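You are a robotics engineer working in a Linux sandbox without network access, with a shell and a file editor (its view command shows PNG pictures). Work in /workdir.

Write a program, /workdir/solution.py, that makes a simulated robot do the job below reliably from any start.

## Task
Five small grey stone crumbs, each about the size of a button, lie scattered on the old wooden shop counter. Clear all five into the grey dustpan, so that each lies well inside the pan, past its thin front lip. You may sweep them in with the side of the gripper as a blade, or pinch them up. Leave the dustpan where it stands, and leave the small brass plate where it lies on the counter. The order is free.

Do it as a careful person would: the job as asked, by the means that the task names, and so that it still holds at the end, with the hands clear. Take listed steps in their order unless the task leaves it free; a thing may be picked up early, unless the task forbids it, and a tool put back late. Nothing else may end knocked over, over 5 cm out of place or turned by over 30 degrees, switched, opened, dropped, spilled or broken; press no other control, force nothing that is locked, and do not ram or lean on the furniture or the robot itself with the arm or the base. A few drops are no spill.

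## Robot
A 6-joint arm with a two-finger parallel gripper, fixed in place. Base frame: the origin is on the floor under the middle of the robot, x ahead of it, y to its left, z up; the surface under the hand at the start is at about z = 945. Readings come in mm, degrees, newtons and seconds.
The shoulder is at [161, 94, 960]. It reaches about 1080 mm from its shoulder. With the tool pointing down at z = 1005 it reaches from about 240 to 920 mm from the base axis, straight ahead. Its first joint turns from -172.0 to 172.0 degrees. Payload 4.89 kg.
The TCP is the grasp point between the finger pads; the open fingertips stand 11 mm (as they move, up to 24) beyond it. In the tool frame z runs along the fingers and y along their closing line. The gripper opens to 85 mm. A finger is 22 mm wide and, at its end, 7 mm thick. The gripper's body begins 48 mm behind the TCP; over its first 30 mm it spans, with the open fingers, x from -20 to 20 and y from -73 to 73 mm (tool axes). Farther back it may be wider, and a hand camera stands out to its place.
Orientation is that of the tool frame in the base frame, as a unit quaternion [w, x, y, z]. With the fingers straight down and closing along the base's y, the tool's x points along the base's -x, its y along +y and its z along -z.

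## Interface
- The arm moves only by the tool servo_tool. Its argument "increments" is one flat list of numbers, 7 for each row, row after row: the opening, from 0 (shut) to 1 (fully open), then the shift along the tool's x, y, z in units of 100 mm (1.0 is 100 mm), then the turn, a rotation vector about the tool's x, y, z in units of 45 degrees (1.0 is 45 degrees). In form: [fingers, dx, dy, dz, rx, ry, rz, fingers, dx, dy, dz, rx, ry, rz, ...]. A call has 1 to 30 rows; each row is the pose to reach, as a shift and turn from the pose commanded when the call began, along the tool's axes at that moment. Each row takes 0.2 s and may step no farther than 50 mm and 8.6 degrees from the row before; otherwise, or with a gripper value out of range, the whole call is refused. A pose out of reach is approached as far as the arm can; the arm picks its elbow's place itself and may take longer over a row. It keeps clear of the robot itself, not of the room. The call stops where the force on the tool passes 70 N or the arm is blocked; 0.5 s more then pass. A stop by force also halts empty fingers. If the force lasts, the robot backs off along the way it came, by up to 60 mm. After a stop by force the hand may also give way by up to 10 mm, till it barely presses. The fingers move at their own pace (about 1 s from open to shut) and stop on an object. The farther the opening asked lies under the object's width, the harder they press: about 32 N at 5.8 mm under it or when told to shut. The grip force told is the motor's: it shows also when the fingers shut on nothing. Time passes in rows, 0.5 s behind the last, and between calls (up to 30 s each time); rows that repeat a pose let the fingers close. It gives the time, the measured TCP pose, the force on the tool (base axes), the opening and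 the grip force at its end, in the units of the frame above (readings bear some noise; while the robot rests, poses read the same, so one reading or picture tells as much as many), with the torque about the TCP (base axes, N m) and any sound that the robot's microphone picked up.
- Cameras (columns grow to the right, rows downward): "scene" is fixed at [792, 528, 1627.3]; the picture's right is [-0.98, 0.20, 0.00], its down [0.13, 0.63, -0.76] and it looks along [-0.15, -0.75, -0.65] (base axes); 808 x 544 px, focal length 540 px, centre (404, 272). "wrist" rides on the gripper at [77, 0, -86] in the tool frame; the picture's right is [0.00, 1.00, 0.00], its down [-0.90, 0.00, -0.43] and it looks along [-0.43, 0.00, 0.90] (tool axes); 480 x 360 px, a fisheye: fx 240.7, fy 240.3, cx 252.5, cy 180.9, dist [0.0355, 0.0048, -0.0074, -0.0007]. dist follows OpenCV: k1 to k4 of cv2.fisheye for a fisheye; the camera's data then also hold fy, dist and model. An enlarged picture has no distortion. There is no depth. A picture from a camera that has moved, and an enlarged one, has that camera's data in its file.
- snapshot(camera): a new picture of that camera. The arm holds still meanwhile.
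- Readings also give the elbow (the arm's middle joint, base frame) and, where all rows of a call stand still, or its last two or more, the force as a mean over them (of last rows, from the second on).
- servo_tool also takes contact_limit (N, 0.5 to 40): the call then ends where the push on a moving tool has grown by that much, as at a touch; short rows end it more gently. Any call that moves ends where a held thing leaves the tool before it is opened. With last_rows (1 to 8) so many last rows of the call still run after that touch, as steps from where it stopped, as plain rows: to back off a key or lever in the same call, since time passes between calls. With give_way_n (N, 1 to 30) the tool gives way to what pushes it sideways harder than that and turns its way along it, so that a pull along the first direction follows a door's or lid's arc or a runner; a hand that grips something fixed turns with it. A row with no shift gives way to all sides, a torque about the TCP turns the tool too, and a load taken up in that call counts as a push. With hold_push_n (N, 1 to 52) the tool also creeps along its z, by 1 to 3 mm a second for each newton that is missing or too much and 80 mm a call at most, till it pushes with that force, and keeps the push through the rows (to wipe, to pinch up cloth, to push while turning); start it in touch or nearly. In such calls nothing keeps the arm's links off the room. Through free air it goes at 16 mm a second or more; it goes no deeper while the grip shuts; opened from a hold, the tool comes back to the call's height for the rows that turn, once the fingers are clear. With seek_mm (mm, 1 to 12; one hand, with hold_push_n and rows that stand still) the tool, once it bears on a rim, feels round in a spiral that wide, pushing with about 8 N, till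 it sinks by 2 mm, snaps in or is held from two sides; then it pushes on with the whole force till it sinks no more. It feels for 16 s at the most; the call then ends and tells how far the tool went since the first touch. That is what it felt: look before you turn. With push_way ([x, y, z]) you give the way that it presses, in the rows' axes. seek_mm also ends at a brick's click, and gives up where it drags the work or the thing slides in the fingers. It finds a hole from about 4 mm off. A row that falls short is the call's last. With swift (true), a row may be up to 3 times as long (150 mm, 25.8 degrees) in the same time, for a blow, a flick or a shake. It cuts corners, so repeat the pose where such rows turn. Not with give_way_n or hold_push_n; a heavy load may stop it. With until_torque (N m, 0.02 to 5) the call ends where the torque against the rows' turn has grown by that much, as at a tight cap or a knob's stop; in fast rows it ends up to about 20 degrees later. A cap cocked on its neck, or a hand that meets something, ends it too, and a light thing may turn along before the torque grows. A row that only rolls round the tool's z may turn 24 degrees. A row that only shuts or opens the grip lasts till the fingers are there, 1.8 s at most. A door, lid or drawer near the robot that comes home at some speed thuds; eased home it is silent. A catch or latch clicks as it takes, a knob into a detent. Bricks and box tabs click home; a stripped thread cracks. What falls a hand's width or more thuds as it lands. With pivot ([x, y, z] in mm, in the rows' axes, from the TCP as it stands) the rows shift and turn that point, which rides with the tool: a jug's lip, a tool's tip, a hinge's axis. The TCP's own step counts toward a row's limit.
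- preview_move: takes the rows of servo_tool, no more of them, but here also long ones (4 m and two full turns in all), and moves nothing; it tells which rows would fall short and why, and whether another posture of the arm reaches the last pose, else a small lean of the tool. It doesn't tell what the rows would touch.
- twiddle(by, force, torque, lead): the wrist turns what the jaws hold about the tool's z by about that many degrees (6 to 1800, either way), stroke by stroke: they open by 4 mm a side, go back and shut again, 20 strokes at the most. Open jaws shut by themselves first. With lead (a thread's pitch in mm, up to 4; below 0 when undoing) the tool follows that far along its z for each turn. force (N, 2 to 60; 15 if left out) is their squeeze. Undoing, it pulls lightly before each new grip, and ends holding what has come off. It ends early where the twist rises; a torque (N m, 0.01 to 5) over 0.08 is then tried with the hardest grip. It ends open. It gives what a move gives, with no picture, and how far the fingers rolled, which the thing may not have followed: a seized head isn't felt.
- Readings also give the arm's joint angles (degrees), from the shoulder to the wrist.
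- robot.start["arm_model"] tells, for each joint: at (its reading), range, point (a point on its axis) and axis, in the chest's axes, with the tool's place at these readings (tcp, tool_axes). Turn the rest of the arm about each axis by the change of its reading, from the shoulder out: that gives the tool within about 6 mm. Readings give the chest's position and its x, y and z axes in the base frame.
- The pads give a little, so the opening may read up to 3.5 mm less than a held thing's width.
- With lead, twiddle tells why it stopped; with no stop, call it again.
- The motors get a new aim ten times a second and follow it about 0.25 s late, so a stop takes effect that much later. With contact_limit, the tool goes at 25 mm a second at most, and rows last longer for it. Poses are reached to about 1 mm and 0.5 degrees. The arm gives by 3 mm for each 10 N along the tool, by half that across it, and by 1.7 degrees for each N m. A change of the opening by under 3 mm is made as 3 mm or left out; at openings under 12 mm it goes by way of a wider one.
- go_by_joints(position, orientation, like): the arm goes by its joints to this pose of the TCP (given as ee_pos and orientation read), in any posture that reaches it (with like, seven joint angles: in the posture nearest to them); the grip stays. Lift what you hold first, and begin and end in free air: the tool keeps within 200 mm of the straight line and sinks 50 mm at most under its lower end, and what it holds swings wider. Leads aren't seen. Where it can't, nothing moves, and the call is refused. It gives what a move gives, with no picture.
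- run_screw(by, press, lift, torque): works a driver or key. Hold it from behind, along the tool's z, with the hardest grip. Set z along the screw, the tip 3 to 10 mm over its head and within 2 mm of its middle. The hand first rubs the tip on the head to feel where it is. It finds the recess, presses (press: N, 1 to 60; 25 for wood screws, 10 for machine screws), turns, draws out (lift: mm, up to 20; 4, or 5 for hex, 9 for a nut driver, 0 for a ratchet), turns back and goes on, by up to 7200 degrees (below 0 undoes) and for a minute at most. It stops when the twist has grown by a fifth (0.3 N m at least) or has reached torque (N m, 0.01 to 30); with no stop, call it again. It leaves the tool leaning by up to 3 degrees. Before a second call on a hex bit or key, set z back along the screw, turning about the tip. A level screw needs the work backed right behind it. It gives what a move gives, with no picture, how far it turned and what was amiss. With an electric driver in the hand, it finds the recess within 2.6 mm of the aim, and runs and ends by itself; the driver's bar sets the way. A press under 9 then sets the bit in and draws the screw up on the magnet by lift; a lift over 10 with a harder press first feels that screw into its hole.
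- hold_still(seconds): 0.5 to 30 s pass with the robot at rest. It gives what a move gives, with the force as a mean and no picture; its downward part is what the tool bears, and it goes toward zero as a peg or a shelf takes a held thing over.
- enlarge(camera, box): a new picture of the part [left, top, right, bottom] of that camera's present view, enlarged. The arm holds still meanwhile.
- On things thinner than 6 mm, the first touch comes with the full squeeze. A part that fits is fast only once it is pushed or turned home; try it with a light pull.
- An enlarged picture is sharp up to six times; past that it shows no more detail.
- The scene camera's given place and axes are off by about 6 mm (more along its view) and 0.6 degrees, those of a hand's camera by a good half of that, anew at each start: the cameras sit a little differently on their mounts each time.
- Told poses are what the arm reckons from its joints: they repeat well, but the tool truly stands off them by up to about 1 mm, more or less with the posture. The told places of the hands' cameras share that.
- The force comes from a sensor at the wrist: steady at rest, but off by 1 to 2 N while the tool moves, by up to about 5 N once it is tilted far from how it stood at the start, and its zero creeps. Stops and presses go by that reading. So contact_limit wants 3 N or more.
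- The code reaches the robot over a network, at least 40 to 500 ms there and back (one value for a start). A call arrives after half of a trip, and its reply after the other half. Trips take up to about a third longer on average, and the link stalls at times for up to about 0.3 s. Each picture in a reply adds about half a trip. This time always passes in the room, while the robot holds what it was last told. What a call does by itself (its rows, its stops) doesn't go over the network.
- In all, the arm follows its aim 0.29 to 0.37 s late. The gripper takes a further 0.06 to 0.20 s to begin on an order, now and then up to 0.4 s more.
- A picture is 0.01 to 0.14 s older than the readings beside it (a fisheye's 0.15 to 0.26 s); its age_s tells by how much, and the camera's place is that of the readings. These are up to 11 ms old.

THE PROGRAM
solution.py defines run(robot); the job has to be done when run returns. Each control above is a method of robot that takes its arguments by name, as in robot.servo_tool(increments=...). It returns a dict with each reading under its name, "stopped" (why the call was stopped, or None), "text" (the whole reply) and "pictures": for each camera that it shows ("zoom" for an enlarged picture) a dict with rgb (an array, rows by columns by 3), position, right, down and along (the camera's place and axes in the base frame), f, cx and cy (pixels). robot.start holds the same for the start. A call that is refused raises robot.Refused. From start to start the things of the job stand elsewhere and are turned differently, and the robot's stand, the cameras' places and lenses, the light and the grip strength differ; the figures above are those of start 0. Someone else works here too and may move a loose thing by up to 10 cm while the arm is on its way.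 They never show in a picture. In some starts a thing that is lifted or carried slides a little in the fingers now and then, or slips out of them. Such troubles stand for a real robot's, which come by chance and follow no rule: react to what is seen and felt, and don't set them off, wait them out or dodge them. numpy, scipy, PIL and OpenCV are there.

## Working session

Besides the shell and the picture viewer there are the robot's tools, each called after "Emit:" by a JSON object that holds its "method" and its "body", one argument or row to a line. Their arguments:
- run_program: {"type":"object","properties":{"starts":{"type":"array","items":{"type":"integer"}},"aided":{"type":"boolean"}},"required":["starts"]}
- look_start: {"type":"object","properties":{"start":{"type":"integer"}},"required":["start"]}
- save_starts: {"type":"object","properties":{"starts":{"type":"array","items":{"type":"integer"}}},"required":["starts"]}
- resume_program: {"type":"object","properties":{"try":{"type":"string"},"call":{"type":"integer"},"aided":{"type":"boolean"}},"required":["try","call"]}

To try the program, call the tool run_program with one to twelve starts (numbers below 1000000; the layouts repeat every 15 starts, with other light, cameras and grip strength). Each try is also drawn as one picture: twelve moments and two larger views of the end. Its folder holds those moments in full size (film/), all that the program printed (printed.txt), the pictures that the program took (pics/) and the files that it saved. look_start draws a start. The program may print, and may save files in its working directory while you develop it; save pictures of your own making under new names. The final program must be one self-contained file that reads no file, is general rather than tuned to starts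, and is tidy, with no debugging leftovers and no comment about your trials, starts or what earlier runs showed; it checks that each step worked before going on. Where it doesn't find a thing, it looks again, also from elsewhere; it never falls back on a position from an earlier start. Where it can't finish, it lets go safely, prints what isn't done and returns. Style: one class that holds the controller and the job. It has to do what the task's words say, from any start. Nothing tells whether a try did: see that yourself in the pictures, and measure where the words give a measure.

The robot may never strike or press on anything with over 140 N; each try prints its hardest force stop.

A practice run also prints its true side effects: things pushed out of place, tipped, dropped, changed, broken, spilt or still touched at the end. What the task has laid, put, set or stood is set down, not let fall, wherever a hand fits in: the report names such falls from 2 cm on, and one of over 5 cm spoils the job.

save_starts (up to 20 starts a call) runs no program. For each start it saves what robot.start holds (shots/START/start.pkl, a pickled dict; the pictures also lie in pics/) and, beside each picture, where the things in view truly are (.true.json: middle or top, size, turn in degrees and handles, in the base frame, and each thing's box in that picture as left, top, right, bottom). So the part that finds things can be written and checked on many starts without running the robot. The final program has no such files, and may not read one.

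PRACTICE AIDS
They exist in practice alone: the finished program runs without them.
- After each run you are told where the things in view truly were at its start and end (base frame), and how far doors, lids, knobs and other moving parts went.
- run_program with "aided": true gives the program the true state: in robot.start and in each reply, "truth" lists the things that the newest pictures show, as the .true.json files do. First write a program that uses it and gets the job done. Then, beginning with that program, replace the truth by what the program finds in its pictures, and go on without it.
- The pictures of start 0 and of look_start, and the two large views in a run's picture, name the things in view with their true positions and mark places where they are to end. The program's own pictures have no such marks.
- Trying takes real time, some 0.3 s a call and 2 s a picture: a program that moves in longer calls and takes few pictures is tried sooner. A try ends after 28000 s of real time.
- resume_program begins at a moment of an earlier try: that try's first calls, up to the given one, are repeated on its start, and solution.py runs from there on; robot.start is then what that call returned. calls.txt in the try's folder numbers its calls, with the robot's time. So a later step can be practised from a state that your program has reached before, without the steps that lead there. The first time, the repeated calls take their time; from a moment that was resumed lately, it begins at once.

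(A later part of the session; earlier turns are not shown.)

Emit:
{"method": "run_program", "body": {
  "starts": [0],
  "aided": true
}}

```text
start 0: the program crashed; ended at 0 s after 0 calls; force stops 0; side effects: none; picture: runs/002_start0/film.png
truly, at the start (base frame, mm): screed lump middle [838.0, -199.0, 949.0], turned 92.0 degrees; dustpan middle [656.0, -313.0, 977.0], turned -55.0 degrees; screed lump middle [797.0, -149.0, 950.0], turned 87.0 degrees; screed lump middle [768.0, 52.0, 950.0], turned -173.0 degrees; screed lump middle [847.0, 156.0, 950.0], turned -40.0 degrees; screed lump middle [808.0, -91.0, 950.0], turned -120.0 degrees; brass hanger plate middle [544.0, -121.0, 946.0], turned 135.0 degrees
truly, at the end (base frame, mm): screed lump middle [838.0, -199.0, 949.0], turned 92.0 degrees; dustpan middle [656.0, -313.0, 977.0], turned -55.0 degrees; screed lump middle [797.0, -149.0, 950.0], turned 87.0 degrees; screed lump middle [768.0, 52.0, 950.0], turned -173.0 degrees; screed lump middle [847.0, 156.0, 950.0], turned -40.0 degrees; screed lump middle [808.0, -91.0, 950.0], turned -120.0 degrees; brass hanger plate middle [544.0, -121.0, 946.0], turned 135.0 degrees
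Traceback (most recent call last):
  File "solution.py", line 81, in run
    Job(robot).run()
    ~~~~~~~~~~~~~~^^
  File "solution.py", line 42, in run
    b = lumps[0]['box']
        ~~~~~~~~^^^^^^^
KeyError: 'box'
```

```bash
cd /workdir; sed -i "/b = lumps\[0\]\['box'\]/d" solution.py
```

```text
(no output)
```

Emit:
{"method": "run_program", "body": {
  "starts": [0],
  "aided": true
}}

```text
start 0: the program ran to its end; ended at 118 s after 83 calls; force stops 0; side effects: none; picture: runs/003_start0/film.png
truly, at the start (base frame, mm): screed lump middle [838.0, -199.0, 949.0], turned 92.0 degrees; dustpan middle [656.0, -313.0, 977.0], turned -55.0 degrees; screed lump middle [797.0, -149.0, 950.0], turned 87.0 degrees; screed lump middle [768.0, 52.0, 950.0], turned -173.0 degrees; screed lump middle [847.0, 156.0, 950.0], turned -40.0 degrees; screed lump middle [808.0, -91.0, 950.0], turned -120.0 degrees; brass hanger plate middle [544.0, -121.0, 946.0], turned 135.0 degrees
truly, at the end (base frame, mm): screed lump middle [837.0, -130.0, 949.0], turned 94.0 degrees; dustpan middle [660.0, -308.0, 977.0], turned -55.0 degrees; screed lump middle [800.0, -148.0, 950.0], turned 88.0 degrees; screed lump middle [717.0, -295.0, 954.0], turned 148.0 degrees; screed lump middle [673.0, -388.0, 954.0], turned -32.0 degrees; screed lump middle [720.0, -353.0, 954.0], turned 144.0 degrees; brass hanger plate middle [544.0, -121.0, 946.0], turned 135.0 degrees
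252.5 180.9 [ 0.3673 -0.2304 -0.9011] 
move [ 671.6 -387.5  990. ] err [-0.1 -0.5 -0.1] rot 0.3 F [0.4, -0.6, 0.2] w 14.5 31.8 None t 88.4 []
move [ 671.6 -387.5  960. ] err [-0.9 -0.1 14.1] rot 0.4 F [0.8, 0.0, 0.7] w 14.5 32.3 stopped in row 1: the force on the tool changed by as much as was asked; the commanded pose now lies on the row's line, as far along as the tool got t 90.2 []
fingers 0.3352941176470588 [671.9, -387.8, 974.0] F [0.7, 0.4, -0.2] w 28.4 0.0 None t 91.7
move [ 671.6 -387.5 1060. ] err [-0.8  0.3 -0.1] rot 0.3 F [0.0, 0.3, 0.0] w 28.4 0.0 None t 93.2 []
move [ 808.  -91. 1050.] err [ 0.4  0.3 -0.2] rot 0.2 F [0.4, 0.7, -0.2] w 51.2 0.1 None t 96.8 []
hover ['wrist'] (360, 480, 3) 240.7 252.5 180.9 [ 0.2173  0.369  -0.9037] 
hoverz ['zoom'] (480, 480, 3) 929.0 242.0 284.2 [ 0.218   0.3691 -0.9035] 
move [808. -91. 985.] err [-0.4  0.1  0.4] rot 0.3 F [0.1, -0.2, -0.1] w 51.2 0.0 None t 98.8 []
move [808. -91. 960.] err [ 0.6 -0.2  5.1] rot 0.3 F [1.4, -0.3, 1.3] w 51.2 0.0 stopped in row 1: the force on the tool changed by as much as was asked; the commanded pose now lies on the row's line, as far along as the tool got t 100.9 []
move [808. -91. 970.] err [-0.4  0.2 -0.1] rot 0.3 F [0.0, -0.2, -0.2] w 51.2 0.0 None t 102.0 []
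fingers 0.0 [807.8, -90.6, 970.7] F [0.3, 0.8, 2.3] w 21.1 32.1 None t 103.6
gripped ['wrist'] (360, 480, 3) 240.7 252.5 180.9 [ 0.2139  0.372  -0.9033] 
move [ 808.  -91. 1060.] err [-0.5 -0.6 -1.4] rot 0.5 F [0.2, -0.2, -0.4] w 21.1 31.7 None t 105.6 []
move [ 720.7 -353.1 1060. ] err [ 0.7 -1.1  1.3] rot 0.5 F [-0.5, -0.3, 0.1] w 21.1 32.2 None t 109.0 []
overpan ['wrist'] (360, 480, 3) 240.7 252.5 180.9 [ 0.3786 -0.2089 -0.9017] 
move [ 720.7 -353.1  990. ] err [0.6 1.4 0.3] rot 0.3 F [-0.2, -0.2, -0.1] w 21.1 31.4 None t 110.9 []
move [ 720.7 -353.1  960. ] err [ 0.4  0.1 15.1] rot 0.3 F [-0.1, -0.3, 0.5] w 21.1 32.1 stopped in row 1: the force on the tool changed by as much as was asked; the commanded pose now lies on the row's line, as far along as the tool got t 112.7 []
fingers 0.41294117647058826 [721.1, -353.0, 975.1] F [-0.3, -0.1, 0.2] w 34.6 0.0 None t 114.2
move [ 720.7 -353.1 1060. ] err [-0.5  0.3 -0.3] rot 0.3 F [-0.6, 0.1, -0.1] w 34.6 0.1 None t 115.7 []
move [ 684.7 -354.  1150. ] err [0.4 0.5 0.2] rot 0.4 F [0.4, 0.2, 0.1] w 85.1 0.1 None t 117.1 []
end ['wrist'] (360, 480, 3) 240.7 252.5 180.9 [ 0.3815 -0.2049 -0.9014] 
end ['scene'] (544, 808, 3) 540.2 404.0 272.0 [-0.1543 -0.7476 -0.646 ]
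```

```bash
cd /workdir; ls runs/003_start0 runs/003_start0/pics | head -40; head -45 runs/003_start0/printed.txt | cut -c1-260
```

```text
runs/003_start0:
calls.txt
film
film.png
log.pkl
pics
printed.txt
solution.py

runs/003_start0/pics:
000_scene.json
000_scene.png
000_wrist.json
000_wrist.png
002_wrist.json
002_wrist.png
003_zoom.json
003_zoom.png
006_wrist.json
006_wrist.png
008_wrist.json
008_wrist.png
009_zoom.json
009_zoom.png
015_wrist.json
015_wrist.png
019_wrist.json
019_wrist.png
027_wrist.json
027_wrist.png
028_zoom.json
028_zoom.png
034_wrist.json
034_wrist.png
037_wrist.json
037_wrist.png
045_wrist.json
045_wrist.png
046_zoom.json
046_zoom.png
[{'name': 'screed lump', 'centre': [838.0, -199.0, 949.0], 'size': [27.0, 19.0, 9.0], 'yaw': 92.0, 'tilt': 0, 'foot_top_z': [945.0, 954.0]}, {'name': 'dustpan', 'centre': [656.0, -313.0, 977.0], 'size': [343.0, 245.0, 64.0], 'yaw': -55.0, 'tilt': 0, 'foot_top_
move [ 600 -100 1200] err [0.2 0.5 0. ] rot 0.3 F [-0.4, -0.1, 0.1] w 85.1 0.0 None t 2.0 []
high ['wrist'] (360, 480, 3) 240.7 252.5 180.9 [ 0.4288  0.001  -0.9034] ['stopped', 'text', 'taken', 'truth', 'pictures']
highz ['zoom'] (480, 480, 3) 406.6 269.3 306.8 [ 0.4295  0.0013 -0.9031] ['stopped', 'text', '1.69 times; it has an f, cx and cy of its own', 'truth', 'pictures']
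move [ 684.7 -354.  1150. ] err [-0.3 -0.4  1. ] rot 0.5 F [-0.7, 0.1, -0.3] w 85.1 0.1 None t 5.8 []
pan ['wrist'] (360, 480, 3) 240.7 252.5 180.9 [ 0.3809 -0.2111 -0.9002] ['stopped', 'text', 'taken', 'truth', 'pictures']
move [ 838. -199. 1050.] err [-0.7 -1.2 -1.4] rot 0.5 F [-0.6, -0.4, -0.5] w 51.2 0.0 None t 9.7 []
hover ['wrist'] (360, 480, 3) 240.7 252.5 180.9 [ 0.0088 -0.4358 -0.9001] 
hoverz ['zoom'] (480, 480, 3) 929.0 242.0 284.2 [ 0.0087 -0.4358 -0.9   ] 
move [ 838. -199.  985.] err [ 0.5 -0.3  0.1] rot 0.1 F [0.1, 0.6, -0.2] w 51.2 0.1 None t 11.7 []
move [ 838. -199.  960.] err [ 0.3 -0.6  4.9] rot 0.1 F [0.3, 0.1, 0.2] w 51.2 0.1 stopped in row 1: the force on the tool changed by as much as was asked; the commanded pose now lies on the row's line, as far along as the tool got t 13.7 []
move [ 838. -199.  970.] err [-0.6  0.7 -0.4] rot 0.2 F [-0.2, 0.1, -0.5] w 51.2 0.0 None t 14.8 []
fingers 0.0 [837.4, -198.3, 969.7] F [0.1, 0.1, -0.6] w 0.0 26.3 None t 16.6
gripped ['wrist'] (360, 480, 3) 240.7 252.5 180.9 [ 0.0172 -0.4292 -0.9031] 
move [ 838. -199. 1060.] err [0.7 0.3 0.6] rot 0.5 F [0.1, 0.4, 0.0] w 0.0 26.0 None t 18.4 []
move [ 618.3 -363.8 1060. ] err [-0.1 -0.  -1.2] rot 0.5 F [0.0, 0.5, -0.4] w 0.0 25.9 None t 20.9 []
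overpan ['wrist'] (360, 480, 3) 240.7 252.5 180.9 [ 0.359  -0.2313 -0.9042] 
move [ 618.3 -363.8  990. ] err [ 0.1 -0.2 -0.4] rot 0.4 F [0.3, 0.5, 0.0] w 0.0 25.6 None t 22.6 []
move [ 618.3 -363.8  960. ] err [ 0.1 -0.1 11.6] rot 0.4 F [0.2, -0.4, 0.7] w 0.0 26.1 stopped in row 1: the force on the tool changed by as much as was asked; the commanded pose now lies on the row's line, as far along as the tool got t 24.5 []
fingers 0.16470588235294117 [618.4, -363.9, 972.0] F [0.1, -0.5, 0.7] w 13.9 0.0 None t 25.7
move [ 618.3 -363.8 1060. ] err [-0.9  0.4 -0.5] rot 0.3 F [-0.5, 0.8, -0.3] w 13.9 0.1 None t 27.2 []
move [ 797. -149. 1050.] err [-0.4  0.6 -0.2] rot 0.5 F [0.0, -0.2, -0.8] w 50.8 0.0 None t 29.9 []
hover ['wrist'] (360, 480, 3) 240.7 252.5 180.9 [-0.0242 -0.4317 -0.9017] 
hoverz ['zoom'] (480, 480, 3) 929.0 242.0 284.2 [-0.0237 -0.4313 -0.9019] 
move [ 797. -149.  985.] err [ 0.4 -0.1  0.4] rot 0.3 F [0.9, 0.5, -0.3] w 50.8 0.1 None t 31.8 []
move [ 797. -149.  960.] err [ 0.6 -0.3  7.3] rot 0.5 F [0.2, 0.4, 0.3] w 50.8 0.0 stopped in row 1: the force on the tool changed by as much as was asked; the commanded pose now lies on the row's line, as far along as the tool got t 33.8 []
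move [ 797. -149.  970.] err [-0.3 -0.3  1.2] rot 0.4 F [-0.4, 0.5, -0.8] w 50.8 0.0 None t 34.8 []
fingers 0.0 [795.8, -149.3, 977.8] F [-0.5, 0.7, 1.0] w 0.0 25.9 stopped in row 1: the held thing left the tool; the commanded pose is now the measured one t 37.0
gripped ['wrist'] (360, 480, 3) 240.7 252.5 180.9 [-0.0288 -0.4329 -0.901 ] 
move [ 797. -149. 1060.] err [-0.1  0.5 -0.6] rot 0.4 F [-0.4, 0.4, -0.7] w 0.0 25.8 None t 38.8 []
move [ 667.5 -329.4 1060. ] err [ 0.5 -0.9 -1.3] rot 0.3 F [-0.4, 1.1, -0.4] w 0.0 25.6 None t 41.7 []
overpan ['wrist'] (360, 480, 3) 240.7 252.5 180.9 [ 0.382  -0.2024 -0.9018] 
move [ 667.5 -329.4  990. ] err [ 0.6 -0.1  0.4] rot 0.2 F [-0.6, -0.3, -0.1] w 0.0 25.7 None t 43.4 []
move [ 667.5 -329.4  960. ] err [-0.2  0.2 11.6] rot 0.2 F [0.3, 0.7, 0.0] w 0.0 21.9 stopped in row 1: the force on the tool changed by as much as was asked; the commanded pose now lies on the row's line, as far along as the tool got t 45.3 []
fingers 0.16470588235294117 [667.2, -329.1, 972.0] F [0.3, 1.2, 1.3] w 13.9 0.0 None t 46.6
move [ 667.5 -329.4 1060. ] err [0.  0.5 0. ] rot 0.3 F [-0.3, -0.5, -0.6] w 13.9 0.1 None t 48.1 []
move [ 768.   52. 1050.] err [ 1.4 -0.7 -1.1] rot 0.3 F [-0.6, 0.1, -0.9] w 50.8 0.0 None t 50.9 []
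hover ['wrist'] (360, 480, 3) 240.7 252.5 180.9 [ 0.4238  0.0511 -0.9043] 
hoverz ['zoom'] (480, 480, 3) 929.0 242.0 284.2 [ 0.4242  0.0513 -0.9041] 
move [768.  52. 985.] err [ 0.8 -0.9  0.1] rot 0.5 F [0.1, 0.0, -0.8] w 50.8 0.0 None t 52.9 []
move [768.  52. 960.] err [0.1 0.3 4.9] rot 0.4 F [0.2, -0.2, 0.9] w 50.8 0.1 stopped in row 1: the force on the tool changed by as much as was asked; the commanded pose now lies on the row's line, as far along as the tool got t 55.0 []
move [768.  52. 970.] err [-0.3  0.4  0.1] rot 0.3 F [0.2, 0.4, 0.1] w 50.8 0.0 None t 56.1 []
fingers 0.0 [767.7, 51.6, 971.3] F [-1.7, 0.0, 2.5] w 17.2 31.8 None t 58.0
gripped ['wrist'] (360, 480, 3) 240.7 252.5 180.9 [ 0.426   0.052  -0.9032] 
move [ 768.   52. 1060.] err [ 0.3  0.8 -1.2] rot 0.5 F [0.0, -0.1, -0.4] w 16.8 31.9 None t 60.0 []
```

View /workdir/runs/003_start0/film.png

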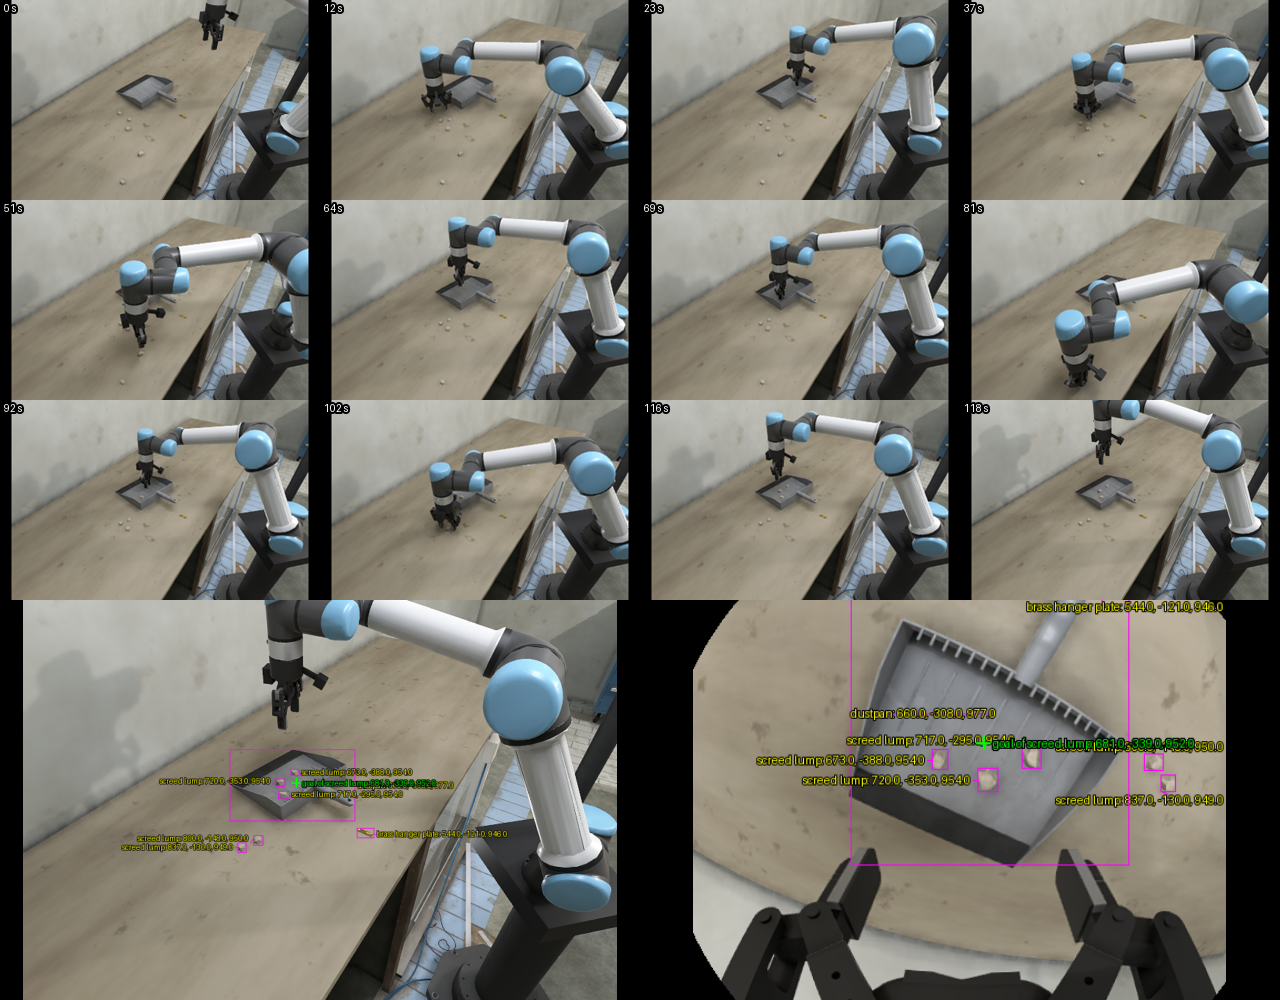

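```bash
cd /workdir; cat > dev/a.py <<'E'
import pickle,numpy as np,cv2
L=pickle.load(open('runs/003_start0/log.pkl','rb'))
for tag,pic,tr,ee,q,w in L:
    print(tag,ee,[(t['name'][:3],*[int(v) for v in t['centre']],int(t['yaw']),t['tilt']) for t in tr or []])
z=[p['rgb'] for t,p,*_ in L if t in('hoverz','highz')]
cv2.imwrite('dev/a.png',np.vstack([np.hstack(z[:3]),np.hstack(z[3:6])])[:,:,::-1])
w=[p['rgb'] for t,p,*_ in L if t in('high','pan','hover','gripped','overpan')]
cv2.imwrite('dev/b.png',np.vstack([np.hstack([w[0],w[1],w[2]]),np.hstack(w[8:11])])[:,:,::-1])
print({k:v for k,v in L[1][1].items() if k!='rgb'})
E
python3 dev/a.py | cut -c1-250; sed -n 45,70p runs/003_start0/printed.txt | cut -c1-170
```

```text
high [600.2, -99.5, 1200.0] [('scr', 838, -199, 949, 92, 0), ('dus', 656, -313, 977, -55, 0), ('scr', 797, -149, 950, 87, 0), ('scr', 768, 52, 950, -173, 0), ('scr', 847, 156, 950, -40, 0), ('scr', 808, -91, 950, -120, 0), ('bra', 544, -121, 946, 135
highz [600.2, -99.5, 1200.0] [('scr', 838, -199, 949, 92, 0), ('dus', 656, -313, 977, -55, 0), ('scr', 797, -149, 950, 87, 0), ('scr', 768, 52, 950, -173, 0), ('scr', 847, 156, 950, -40, 0), ('scr', 808, -91, 950, -120, 0), ('bra', 544, -121, 946, 13
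pan [684.4, -354.4, 1151.0] [('scr', 838, -199, 949, 92, 0), ('dus', 656, -313, 977, -55, 0), ('scr', 797, -149, 950, 87, 0), ('scr', 768, 52, 950, -173, 0), ('scr', 847, 156, 950, -40, 0), ('scr', 808, -91, 950, -120, 0), ('bra', 544, -121, 946, 135
hover [837.3, -200.2, 1048.6] [('scr', 838, -199, 949, 92, 0), ('dus', 656, -313, 977, -55, 0), ('scr', 797, -149, 950, 87, 0), ('scr', 768, 52, 950, -173, 0), ('scr', 847, 156, 950, -40, 0), ('scr', 808, -91, 950, -120, 0), ('bra', 544, -121, 946, 1
hoverz [837.3, -200.2, 1048.6] [('scr', 838, -199, 949, 92, 0), ('dus', 656, -313, 977, -55, 0), ('scr', 797, -149, 950, 87, 0), ('scr', 768, 52, 950, -173, 0), ('scr', 847, 156, 950, -40, 0), ('scr', 808, -91, 950, -120, 0), ('bra', 544, -121, 946, 
gripped [837.4, -198.3, 969.7] [('scr', 836, -130, 949, 93, 0), ('dus', 656, -313, 977, -55, 0), ('scr', 797, -149, 950, 87, 0), ('scr', 768, 52, 950, -173, 0), ('scr', 847, 156, 950, -40, 0), ('scr', 808, -91, 950, -120, 0), ('bra', 544, -121, 946, 
overpan [618.2, -363.8, 1058.8] [('scr', 836, -130, 949, 93, 0), ('dus', 656, -313, 977, -55, 0), ('scr', 797, -149, 950, 87, 0), ('scr', 768, 52, 950, -173, 0), ('scr', 847, 156, 950, -40, 0), ('scr', 808, -91, 950, -120, 0), ('bra', 544, -121, 946,
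hover [796.6, -148.4, 1049.8] [('scr', 836, -130, 949, 93, 0), ('dus', 660, -308, 977, -55, 0), ('scr', 797, -149, 950, 87, 0), ('scr', 768, 52, 950, -173, 0), ('scr', 847, 156, 950, -40, 0), ('scr', 808, -91, 950, -120, 0), ('bra', 544, -121, 946, 1
hoverz [796.6, -148.4, 1049.8] [('scr', 836, -130, 949, 93, 0), ('dus', 660, -308, 977, -55, 0), ('scr', 797, -149, 950, 87, 0), ('scr', 768, 52, 950, -173, 0), ('scr', 847, 156, 950, -40, 0), ('scr', 808, -91, 950, -120, 0), ('bra', 544, -121, 946, 
gripped [795.8, -149.3, 977.8] [('scr', 837, -130, 949, 94, 0), ('dus', 660, -308, 977, -55, 0), ('scr', 800, -148, 950, 88, 0), ('scr', 768, 52, 950, -173, 0), ('scr', 847, 156, 950, -40, 0), ('scr', 808, -91, 950, -120, 0), ('bra', 544, -121, 946, 
overpan [668.0, -330.3, 1058.7] [('scr', 837, -130, 949, 94, 0), ('dus', 660, -308, 977, -55, 0), ('scr', 800, -148, 950, 88, 0), ('scr', 768, 52, 950, -173, 0), ('scr', 847, 156, 950, -40, 0), ('scr', 808, -91, 950, -120, 0), ('bra', 544, -121, 946,
hover [769.4, 51.3, 1048.9] [('scr', 837, -130, 949, 94, 0), ('dus', 660, -308, 977, -55, 0), ('scr', 800, -148, 950, 88, 0), ('scr', 768, 52, 950, -173, 0), ('scr', 847, 156, 950, -40, 0), ('scr', 808, -91, 950, -120, 0), ('bra', 544, -121, 946, 135
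hoverz [769.4, 51.3, 1048.9] [('scr', 837, -130, 949, 94, 0), ('dus', 660, -308, 977, -55, 0), ('scr', 800, -148, 950, 88, 0), ('scr', 768, 52, 950, -173, 0), ('scr', 847, 156, 950, -40, 0), ('scr', 808, -91, 950, -120, 0), ('bra', 544, -121, 946, 13
gripped [767.7, 51.6, 971.3] [('scr', 837, -130, 949, 94, 0), ('dus', 660, -308, 977, -55, 0), ('scr', 800, -148, 950, 88, 0), ('scr', 768, 53, 951, 180, 3), ('scr', 847, 156, 950, -40, 0), ('scr', 808, -91, 950, -120, 0), ('bra', 544, -121, 946, 135
overpan [716.3, -293.7, 1058.8] [('scr', 837, -130, 949, 94, 0), ('dus', 660, -308, 977, -55, 0), ('scr', 800, -148, 950, 88, 0), ('scr', 717, -292, 1038, 148, 4), ('scr', 847, 156, 950, -40, 0), ('scr', 808, -91, 950, -120, 0), ('bra', 544, -121, 94
hover [848.5, 155.3, 1052.7] [('scr', 837, -130, 949, 94, 0), ('dus', 660, -308, 977, -55, 0), ('scr', 800, -148, 950, 88, 0), ('scr', 717, -294, 954, 148, 0), ('scr', 847, 156, 950, -40, 0), ('scr', 808, -91, 950, -120, 0), ('bra', 544, -121, 946, 1
hoverz [848.5, 155.3, 1052.7] [('scr', 837, -130, 949, 94, 0), ('dus', 660, -308, 977, -55, 0), ('scr', 800, -148, 950, 88, 0), ('scr', 717, -294, 954, 148, 0), ('scr', 847, 156, 950, -40, 0), ('scr', 808, -91, 950, -120, 0), ('bra', 544, -121, 946, 
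gripped [846.0, 156.0, 970.1] [('scr', 837, -130, 949, 94, 0), ('dus', 660, -308, 977, -55, 0), ('scr', 800, -148, 950, 88, 0), ('scr', 717, -294, 954, 148, 0), ('scr', 847, 156, 950, -39, 1), ('scr', 808, -91, 950, -120, 0), ('bra', 544, -121, 946, 
overpan [675.5, -388.4, 1060.4] [('scr', 837, -130, 949, 94, 0), ('dus', 660, -308, 977, -55, 0), ('scr', 800, -148, 950, 88, 0), ('scr', 717, -294, 954, 148, 0), ('scr', 677, -388, 1040, -31, 1), ('scr', 808, -91, 950, -120, 0), ('bra', 544, -121, 9
hover [808.4, -90.7, 1049.8] [('scr', 837, -130, 949, 94, 0), ('dus', 660, -308, 977, -55, 0), ('scr', 800, -148, 950, 88, 0), ('scr', 717, -295, 954, 148, 0), ('scr', 673, -388, 954, -32, 0), ('scr', 808, -91, 950, -120, 0), ('bra', 544, -121, 946, 
hoverz [808.4, -90.7, 1049.8] [('scr', 837, -130, 949, 94, 0), ('dus', 660, -308, 977, -55, 0), ('scr', 800, -148, 950, 88, 0), ('scr', 717, -295, 954, 148, 0), ('scr', 673, -388, 954, -32, 0), ('scr', 808, -91, 950, -120, 0), ('bra', 544, -121, 946,
gripped [807.8, -90.6, 970.7] [('scr', 837, -130, 949, 94, 0), ('dus', 660, -308, 977, -55, 0), ('scr', 800, -148, 950, 88, 0), ('scr', 717, -295, 954, 148, 0), ('scr', 673, -388, 954, -32, 0), ('scr', 808, -91, 951, -127, 2), ('bra', 544, -121, 946,
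overpan [721.4, -354.2, 1061.3] [('scr', 837, -130, 949, 94, 0), ('dus', 660, -308, 977, -55, 0), ('scr', 800, -148, 950, 88, 0), ('scr', 717, -295, 954, 148, 0), ('scr', 673, -388, 954, -32, 0), ('scr', 721, -353, 1041, 145, 2), ('bra', 544, -121, 9
end [685.1, -353.5, 1150.2] [('scr', 837, -130, 949, 94, 0), ('dus', 660, -308, 977, -55, 0), ('scr', 800, -148, 950, 88, 0), ('scr', 717, -295, 954, 148, 0), ('scr', 673, -388, 954, -32, 0), ('scr', 720, -353, 954, 144, 0), ('bra', 544, -121, 946, 1
end [685.1, -353.5, 1150.2] [('scr', 837, -130, 949, 94, 0), ('dus', 660, -308, 977, -55, 0), ('scr', 800, -148, 950, 88, 0), ('scr', 717, -295, 954, 148, 0), ('scr', 673, -388, 954, -32, 0), ('scr', 720, -353, 954, 144, 0), ('bra', 544, -121, 946, 1
{'position': array([ 523.5, -100.4, 1286.5]), 'right': array([-1.6e-03,  1.0e+00,  6.0e-04]), 'down': array([0.9031, 0.0012, 0.4295]), 'along': array([ 0.4295,  0.0013, -0.9031]), 'f': 406.6, 'cx': 269.3, 'cy': 306.8, 'age_s': 0.166}
move [ 768.   52. 1060.] err [ 0.3  0.8 -1.2] rot 0.5 F [0.0, -0.1, -0.4] w 16.8 31.9 None t 60.0 []
move [ 716.6 -295.  1060. ] err [-0.3  1.3 -1.2] rot 0.2 F [0.1, 0.7, -0.7] w 16.8 31.5 None t 63.6 []
overpan ['wrist'] (360, 480, 3) 240.7 252.5 180.9 [ 0.3923 -0.1784 -0.9024] 
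move [ 716.6 -295.   990. ] err [-0.5 -0.7  0.3] rot 0.2 F [-0.2, 0.5, 0.0] w 16.8 31.2 None t 66.1 []
move [ 716.6 -295.   960. ] err [-0.3 -0.8 16. ] rot 0.2 F [0.4, -0.3, 1.1] w 16.5 31.5 stopped in row 1: the force on the tool changed by as much as was asked; the comma
fingers 0.3588235294117647 [716.2, -295.9, 976.0] F [0.0, -0.4, 0.2] w 30.4 0.0 None t 69.1
move [ 716.6 -295.  1060. ] err [ 0.4  1.1 -0.2] rot 0.5 F [-0.3, 0.0, 0.5] w 30.4 0.0 None t 70.6 []
move [ 847.  156. 1050.] err [ 1.5 -0.7  2.7] rot 0.4 F [-0.4, 0.3, 0.2] w 51.2 0.2 None t 73.9 []
hover ['wrist'] (360, 480, 3) 240.7 252.5 180.9 [ 0.3263 -0.2702 -0.9058] 
hoverz ['zoom'] (480, 480, 3) 929.0 242.0 284.2 [ 0.3268 -0.2694 -0.9059] 
move [847. 156. 985.] err [ 0.3 -0.4 -0.2] rot 0.2 F [-0.5, -0.2, 0.9] w 51.2 0.0 None t 75.9 []
move [847. 156. 960.] err [ 0.5 -0.5  4.8] rot 0.4 F [0.5, -0.3, 1.3] w 51.2 0.0 stopped in row 1: the force on the tool changed by as much as was asked; the commanded po
move [847. 156. 970.] err [-0.6  0.8  0.4] rot 0.3 F [-0.1, 0.5, 0.1] w 51.2 0.0 None t 79.0 []
fingers 0.0 [846.0, 156.0, 970.1] F [-0.2, 0.0, -0.8] w 14.5 31.9 None t 80.9
gripped ['wrist'] (360, 480, 3) 240.7 252.5 180.9 [ 0.3247 -0.2776 -0.9042] 
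move [ 847.  156. 1060.] err [0.4 0.1 0.3] rot 0.3 F [-0.7, -0.3, -0.2] w 14.5 31.5 None t 82.7 []
move [ 671.6 -387.5 1060. ] err [ 3.9 -0.9  0.4] rot 0.4 F [-0.8, 0.2, -0.3] w 14.5 31.9 None t 86.6 []
overpan ['wrist'] (360, 480, 3) 240.7 252.5 180.9 [ 0.3673 -0.2304 -0.9011] 
move [ 671.6 -387.5  990. ] err [-0.1 -0.5 -0.1] rot 0.3 F [0.4, -0.6, 0.2] w 14.5 31.8 None t 88.4 []
move [ 671.6 -387.5  960. ] err [-0.9 -0.1 14.1] rot 0.4 F [0.8, 0.0, 0.7] w 14.5 32.3 stopped in row 1: the force on the tool changed by as much as was asked; the comman
fingers 0.3352941176470588 [671.9, -387.8, 974.0] F [0.7, 0.4, -0.2] w 28.4 0.0 None t 91.7
move [ 671.6 -387.5 1060. ] err [-0.8  0.3 -0.1] rot 0.3 F [0.0, 0.3, 0.0] w 28.4 0.0 None t 93.2 []
move [ 808.  -91. 1050.] err [ 0.4  0.3 -0.2] rot 0.2 F [0.4, 0.7, -0.2] w 51.2 0.1 None t 96.8 []
hover ['wrist'] (360, 480, 3) 240.7 252.5 180.9 [ 0.2173  0.369  -0.9037] 
hoverz ['zoom'] (480, 480, 3) 929.0 242.0 284.2 [ 0.218   0.3691 -0.9035] 
move [808. -91. 985.] err [-0.4  0.1  0.4] rot 0.3 F [0.1, -0.2, -0.1] w 51.2 0.0 None t 98.8 []
```

View /workdir/dev/a.png

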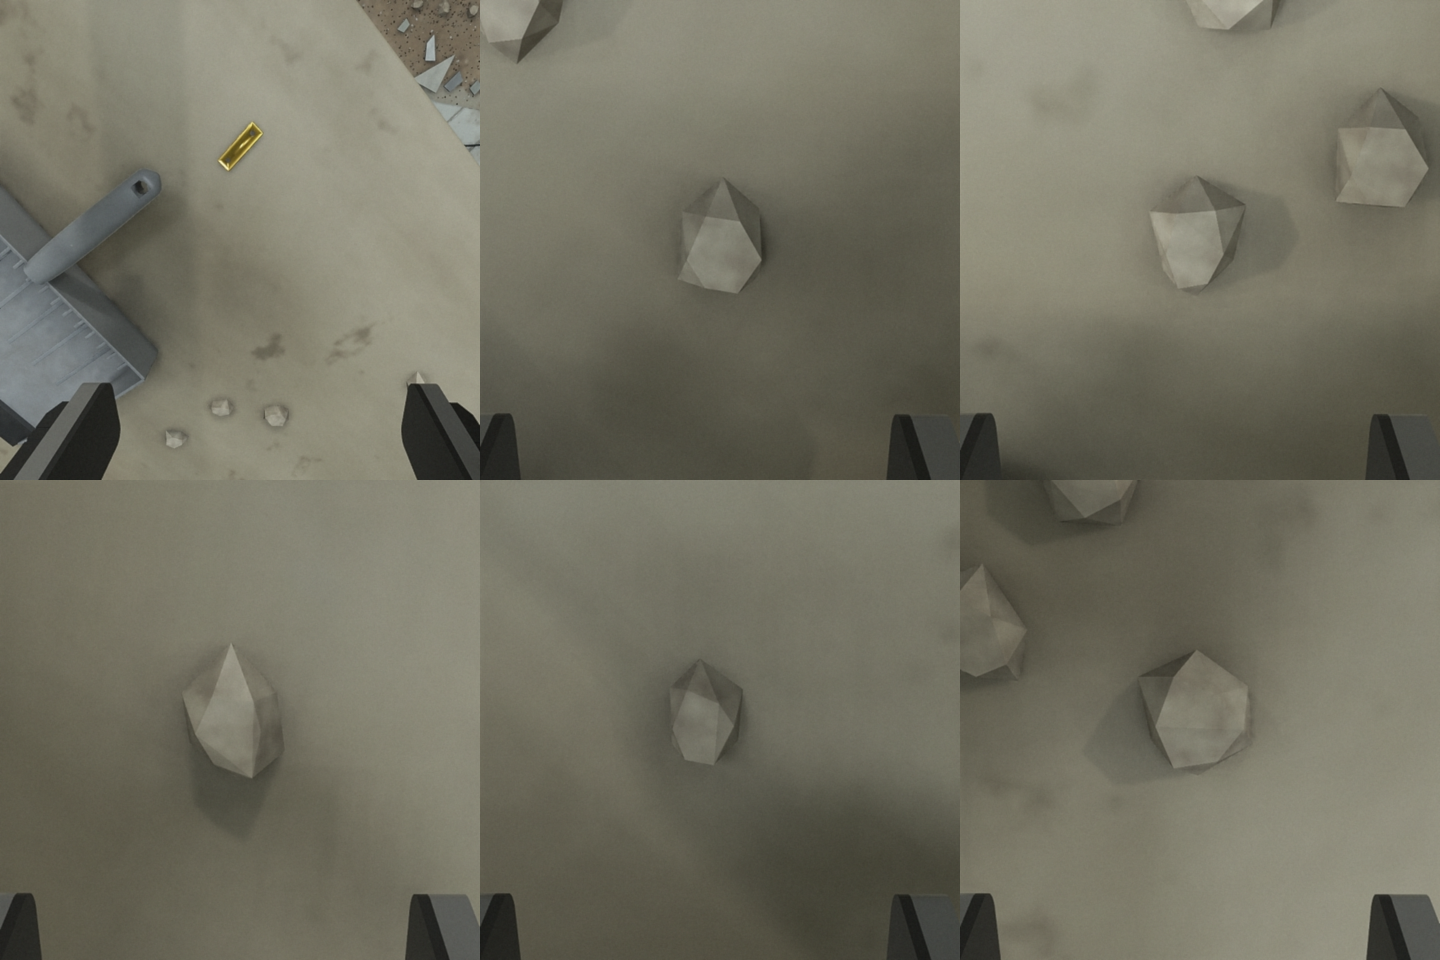

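View /workdir/dev/b.png

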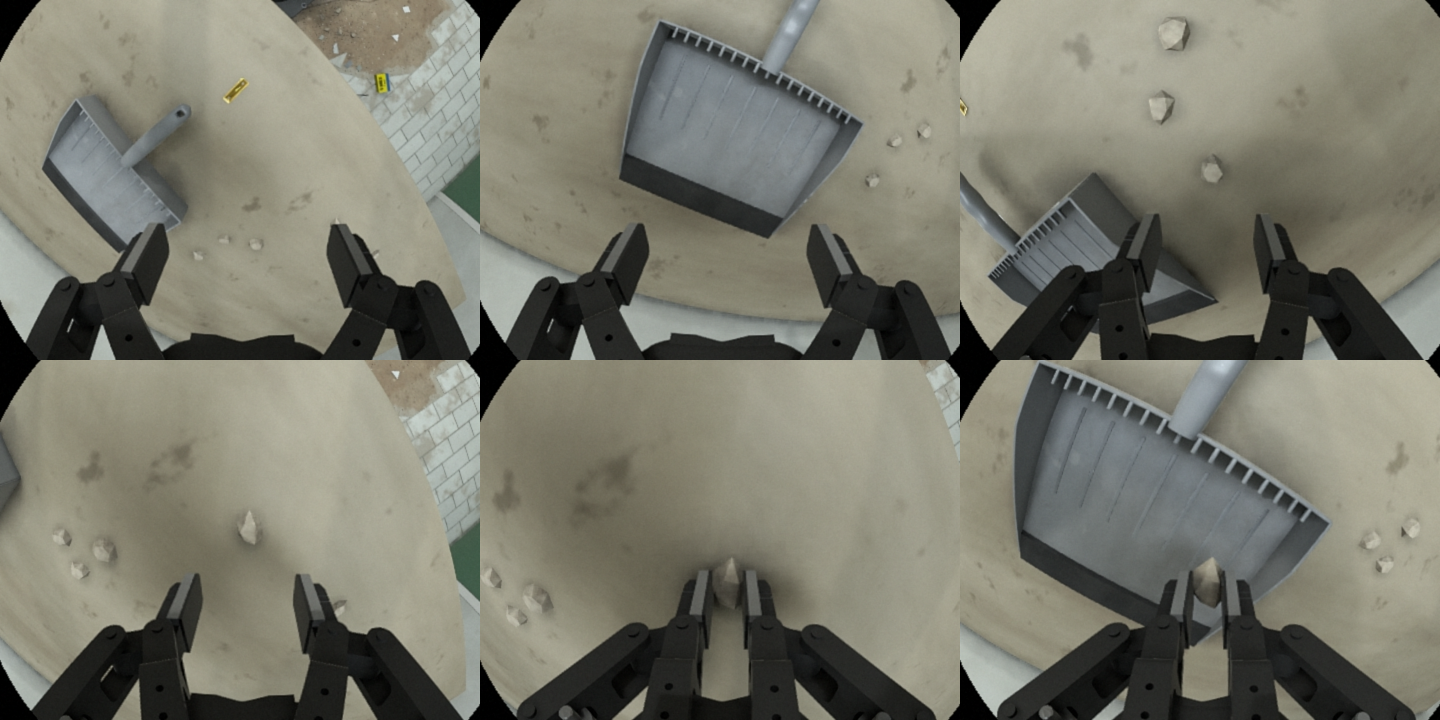

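```bash
cd /workdir; cat > solution.py <<'E'
import numpy as np, pickle
from scipy.spatial.transform import Rotation as Rot

def orient(yaw, lean=0.0):
    return Rot.from_euler('z', yaw) * Rot.from_euler('y', np.pi - lean)
def tip(w): return 24 - 57 + np.sqrt(57**2 - (w/2 - 6.2)**2)
def stretch(p, R):
    z = R.apply([0, 0, 1.]); W = np.array(p) - 242 * z - [60, 0, 960]
    a = np.arctan2(W[1], W[0]) - np.arcsin(127 / np.hypot(W[0], W[1]))
    e = np.array([np.cos(a), np.sin(a), 0]); n = np.array([-e[1], e[0], 0])
    ax = np.cross(z, n); ax /= np.linalg.norm(ax)
    w1 = W - 100 * ax
    return np.hypot(w1 @ e, w1[2])
def leaned(p, yaw, back):
    for lean in np.radians(np.arange(0, 46, 2)):
        R = orient(yaw, lean); z = R.apply([0, 0, 1.])
        if max(stretch(p, R), stretch(p - back * z, R)) < 790: return R, lean
    return None, 9

class Job:
    def __init__(s, robot):
        s.r = robot; s.last = robot.start; s.grip = 1.0; s.log = []
        s.truth = robot.start['truth']
    def pose(s):
        q = s.last['orientation']
        return np.array(s.last['ee_pos']), Rot.from_quat([q[1], q[2], q[3], q[0]])
    def rows(s, p, R, step=40):
        p0, R0 = s.pose()
        d = R0.inv().apply(np.array(p) - p0); w = (R0.inv() * R).as_rotvec()
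        n = int(max(1, np.ceil(np.linalg.norm(d) / step), np.ceil(np.degrees(np.linalg.norm(w)) / 7)))
        rows = []
        for i in range(1, n + 1):
            rows += [s.grip] + list(d * i / n / 100) + list(np.degrees(w) * i / n / 45)
        return [float(x) for x in rows]
    def move(s, p, R, grip=None, step=40, **kw):
        if grip is not None: s.grip = grip
        s.last = s.r.servo_tool(increments=s.rows(p, R, step), **kw)
        p1, R1 = s.pose()
        l = s.last
        print('move', np.round(p, 1), 'err', np.round(p1 - p, 1), 'rot %.1f' % np.degrees((R1.inv() * R).magnitude()), 'F', l['force'], 'w', l['width'], l['gripper_force'], (l['stopped'] or '')[:70], 't', l['clock'], 'str %.0f' % stretch(p, R), l['joint angles'])
    def fingers(s, g):
        s.grip = g
        s.last = s.r.servo_tool(increments=[g, 0, 0, 0, 0, 0, 0])
        l = s.last
        print('fingers', g, l['ee_pos'], 'F', l['force'], 'w', l['width'], l['gripper_force'], l['stopped'], 't', l['clock'])
    def shot(s, cam, tag, box=None):
        r = s.r.snapshot(camera=cam) if box is None else s.r.enlarge(camera=cam, box=box)
        pic = list(r['pictures'].values())[0]
        s.log.append((tag, pic, r.get('truth'), s.last['ee_pos'], s.last['orientation'], s.last['width']))
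        return r['truth']
    def run(s):
        s.log.append(('start', s.r.start['pictures']['scene'], s.truth, s.last['ee_pos'], s.last['orientation'], 85))
        pan = [t for t in s.truth if t['name'] == 'dustpan'][0]
        lumps = [t for t in s.truth if 'lump' in t['name']]
        a = np.radians(pan['yaw']); u = np.array([np.cos(a), np.sin(a)]); v = np.array([-u[1], u[0]])
        sc = s.r.start['pictures']['scene']
        tiles = set()
        for t in lumps + [pan]:
            d = np.array(t['centre']) - sc['position']
            x = sc['cx'] + sc['f'] * (d @ sc['right']) / (d @ sc['along']); y = sc['cy'] + sc['f'] * (d @ sc['down']) / (d @ sc['along'])
            tiles.add((int(np.clip(x // 202, 0, 3)), int(np.clip(y // 136, 0, 3))))
        for i, j in tiles:
            s.shot('scene', 'tile', [202 * i, 136 * j, 202 * i + 202, 136 * j + 136])
        c = np.array([*(np.array(pan['centre'][:2]) + 50 * u), 970])
        yaw = np.arctan2(c[1], c[0] - 60)
        Rp, _ = leaned(c, yaw, 170)
        panview = c - 170 * Rp.apply([0, 0, 1.])
        print(s.r.preview_move(increments=s.rows(panview, Rp, 400)))
        s.move(panview, Rp)
        s.shot('wrist', 'pan')
        s.shot('scene', 'scene')
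        spots = [(20, -60), (20, 0), (20, 60), (70, -30), (70, 30)]
        for t, sp in zip(lumps, spots):
          for attempt in range(3):
            c2 = np.array([*t['centre'][:2], 946.])
            rad = np.arctan2(c2[1], c2[0] - 60)
            R, lean = leaned(c2 + [0, 0, 24], rad, 100); z = R.apply([0, 0, 1.])
            s.move(c2 - 115 * z, R, grip=1.0)
            s.shot('wrist', 'hover')
            s.shot('wrist', 'z1', [172, 90, 332, 225])
            s.move(c2 - 115 * z + R.apply([0, 30, 0]), R)
            tr = s.shot('wrist', 'z2', [137, 90, 297, 225])
            t = ([x for x in tr if x['name'] == t['name'] and x['size'] == t['size']] + [t])[0]
            c2 = np.array([*t['centre'][:2], 946.])
            best = None
            for dy in np.radians(np.arange(-90, 91, 5)):
                R, lean = leaned(c2 + [0, 0, 24], rad + dy, 70)
                mis = abs((rad + dy - np.radians(t['yaw']) + np.pi / 2) % np.pi - np.pi / 2)
                cost = mis + 1.5 * lean
                if best is None or cost < best[0]: best = cost, R, lean, mis
            _, R, lean, mis = best; z = R.apply([0, 0, 1.])
            print('LUMP', t['size'], 'lean', np.degrees(lean), 'mis', np.degrees(mis))
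            s.move(c2 - 90 * z, R, grip=0.55)
            g = c2 - 24 * z + [0, 0, 11 * np.sin(lean)]
            s.move(g - 18 * z, R)
            tr = s.shot('wrist', 'low', [172, 130, 332, 270])
            t2 = ([x for x in tr if x['name'] == t['name'] and x['size'] == t['size']] + [t])[0]
            if np.hypot(*(np.array(t2['centre'][:2]) - c2[:2])) > 5:
                print('MOVED'); t = t2
                s.move(c2 - 90 * z, R); continue
            s.move(g, R, contact_limit=4)
            s.fingers(0.0)
            s.move(c2 - 115 * z, R)
            if s.last['width'] < 5:
                print('MISSED'); continue
            q = np.array([*(np.array(pan['centre'][:2]) + sp[0] * u + sp[1] * v), 950])
            R, lean = leaned(q + [0, 0, 24], np.arctan2(q[1], q[0] - 60), 100); z = R.apply([0, 0, 1.])
            s.move(q - 125 * z, R)
            tr = s.shot('wrist', 'overpan')
            if s.last['width'] < 5:
                print('LOST'); tr = s.shot('scene', 'scene'); t = ([x for x in tr if x['name'] == t['name'] and x['size'] == t['size']] + [t])[0]; continue
            s.move(q - 40 * z, R)
            s.move(q - 15 * z, R, contact_limit=4)
            s.move(s.pose()[0] + [0, 0, 1], R)
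            s.fingers((s.last['width'] + 14) / 85)
            s.move(q - 125 * z, R)
            break
        s.move(panview, Rp, grip=1.0)
        s.shot('wrist', 'pan')
        s.shot('scene', 'scene')
        pickle.dump(s.log, open('log.pkl', 'wb'))

def run(robot):
    Job(robot).run()
E
```

```text
(no output)
```

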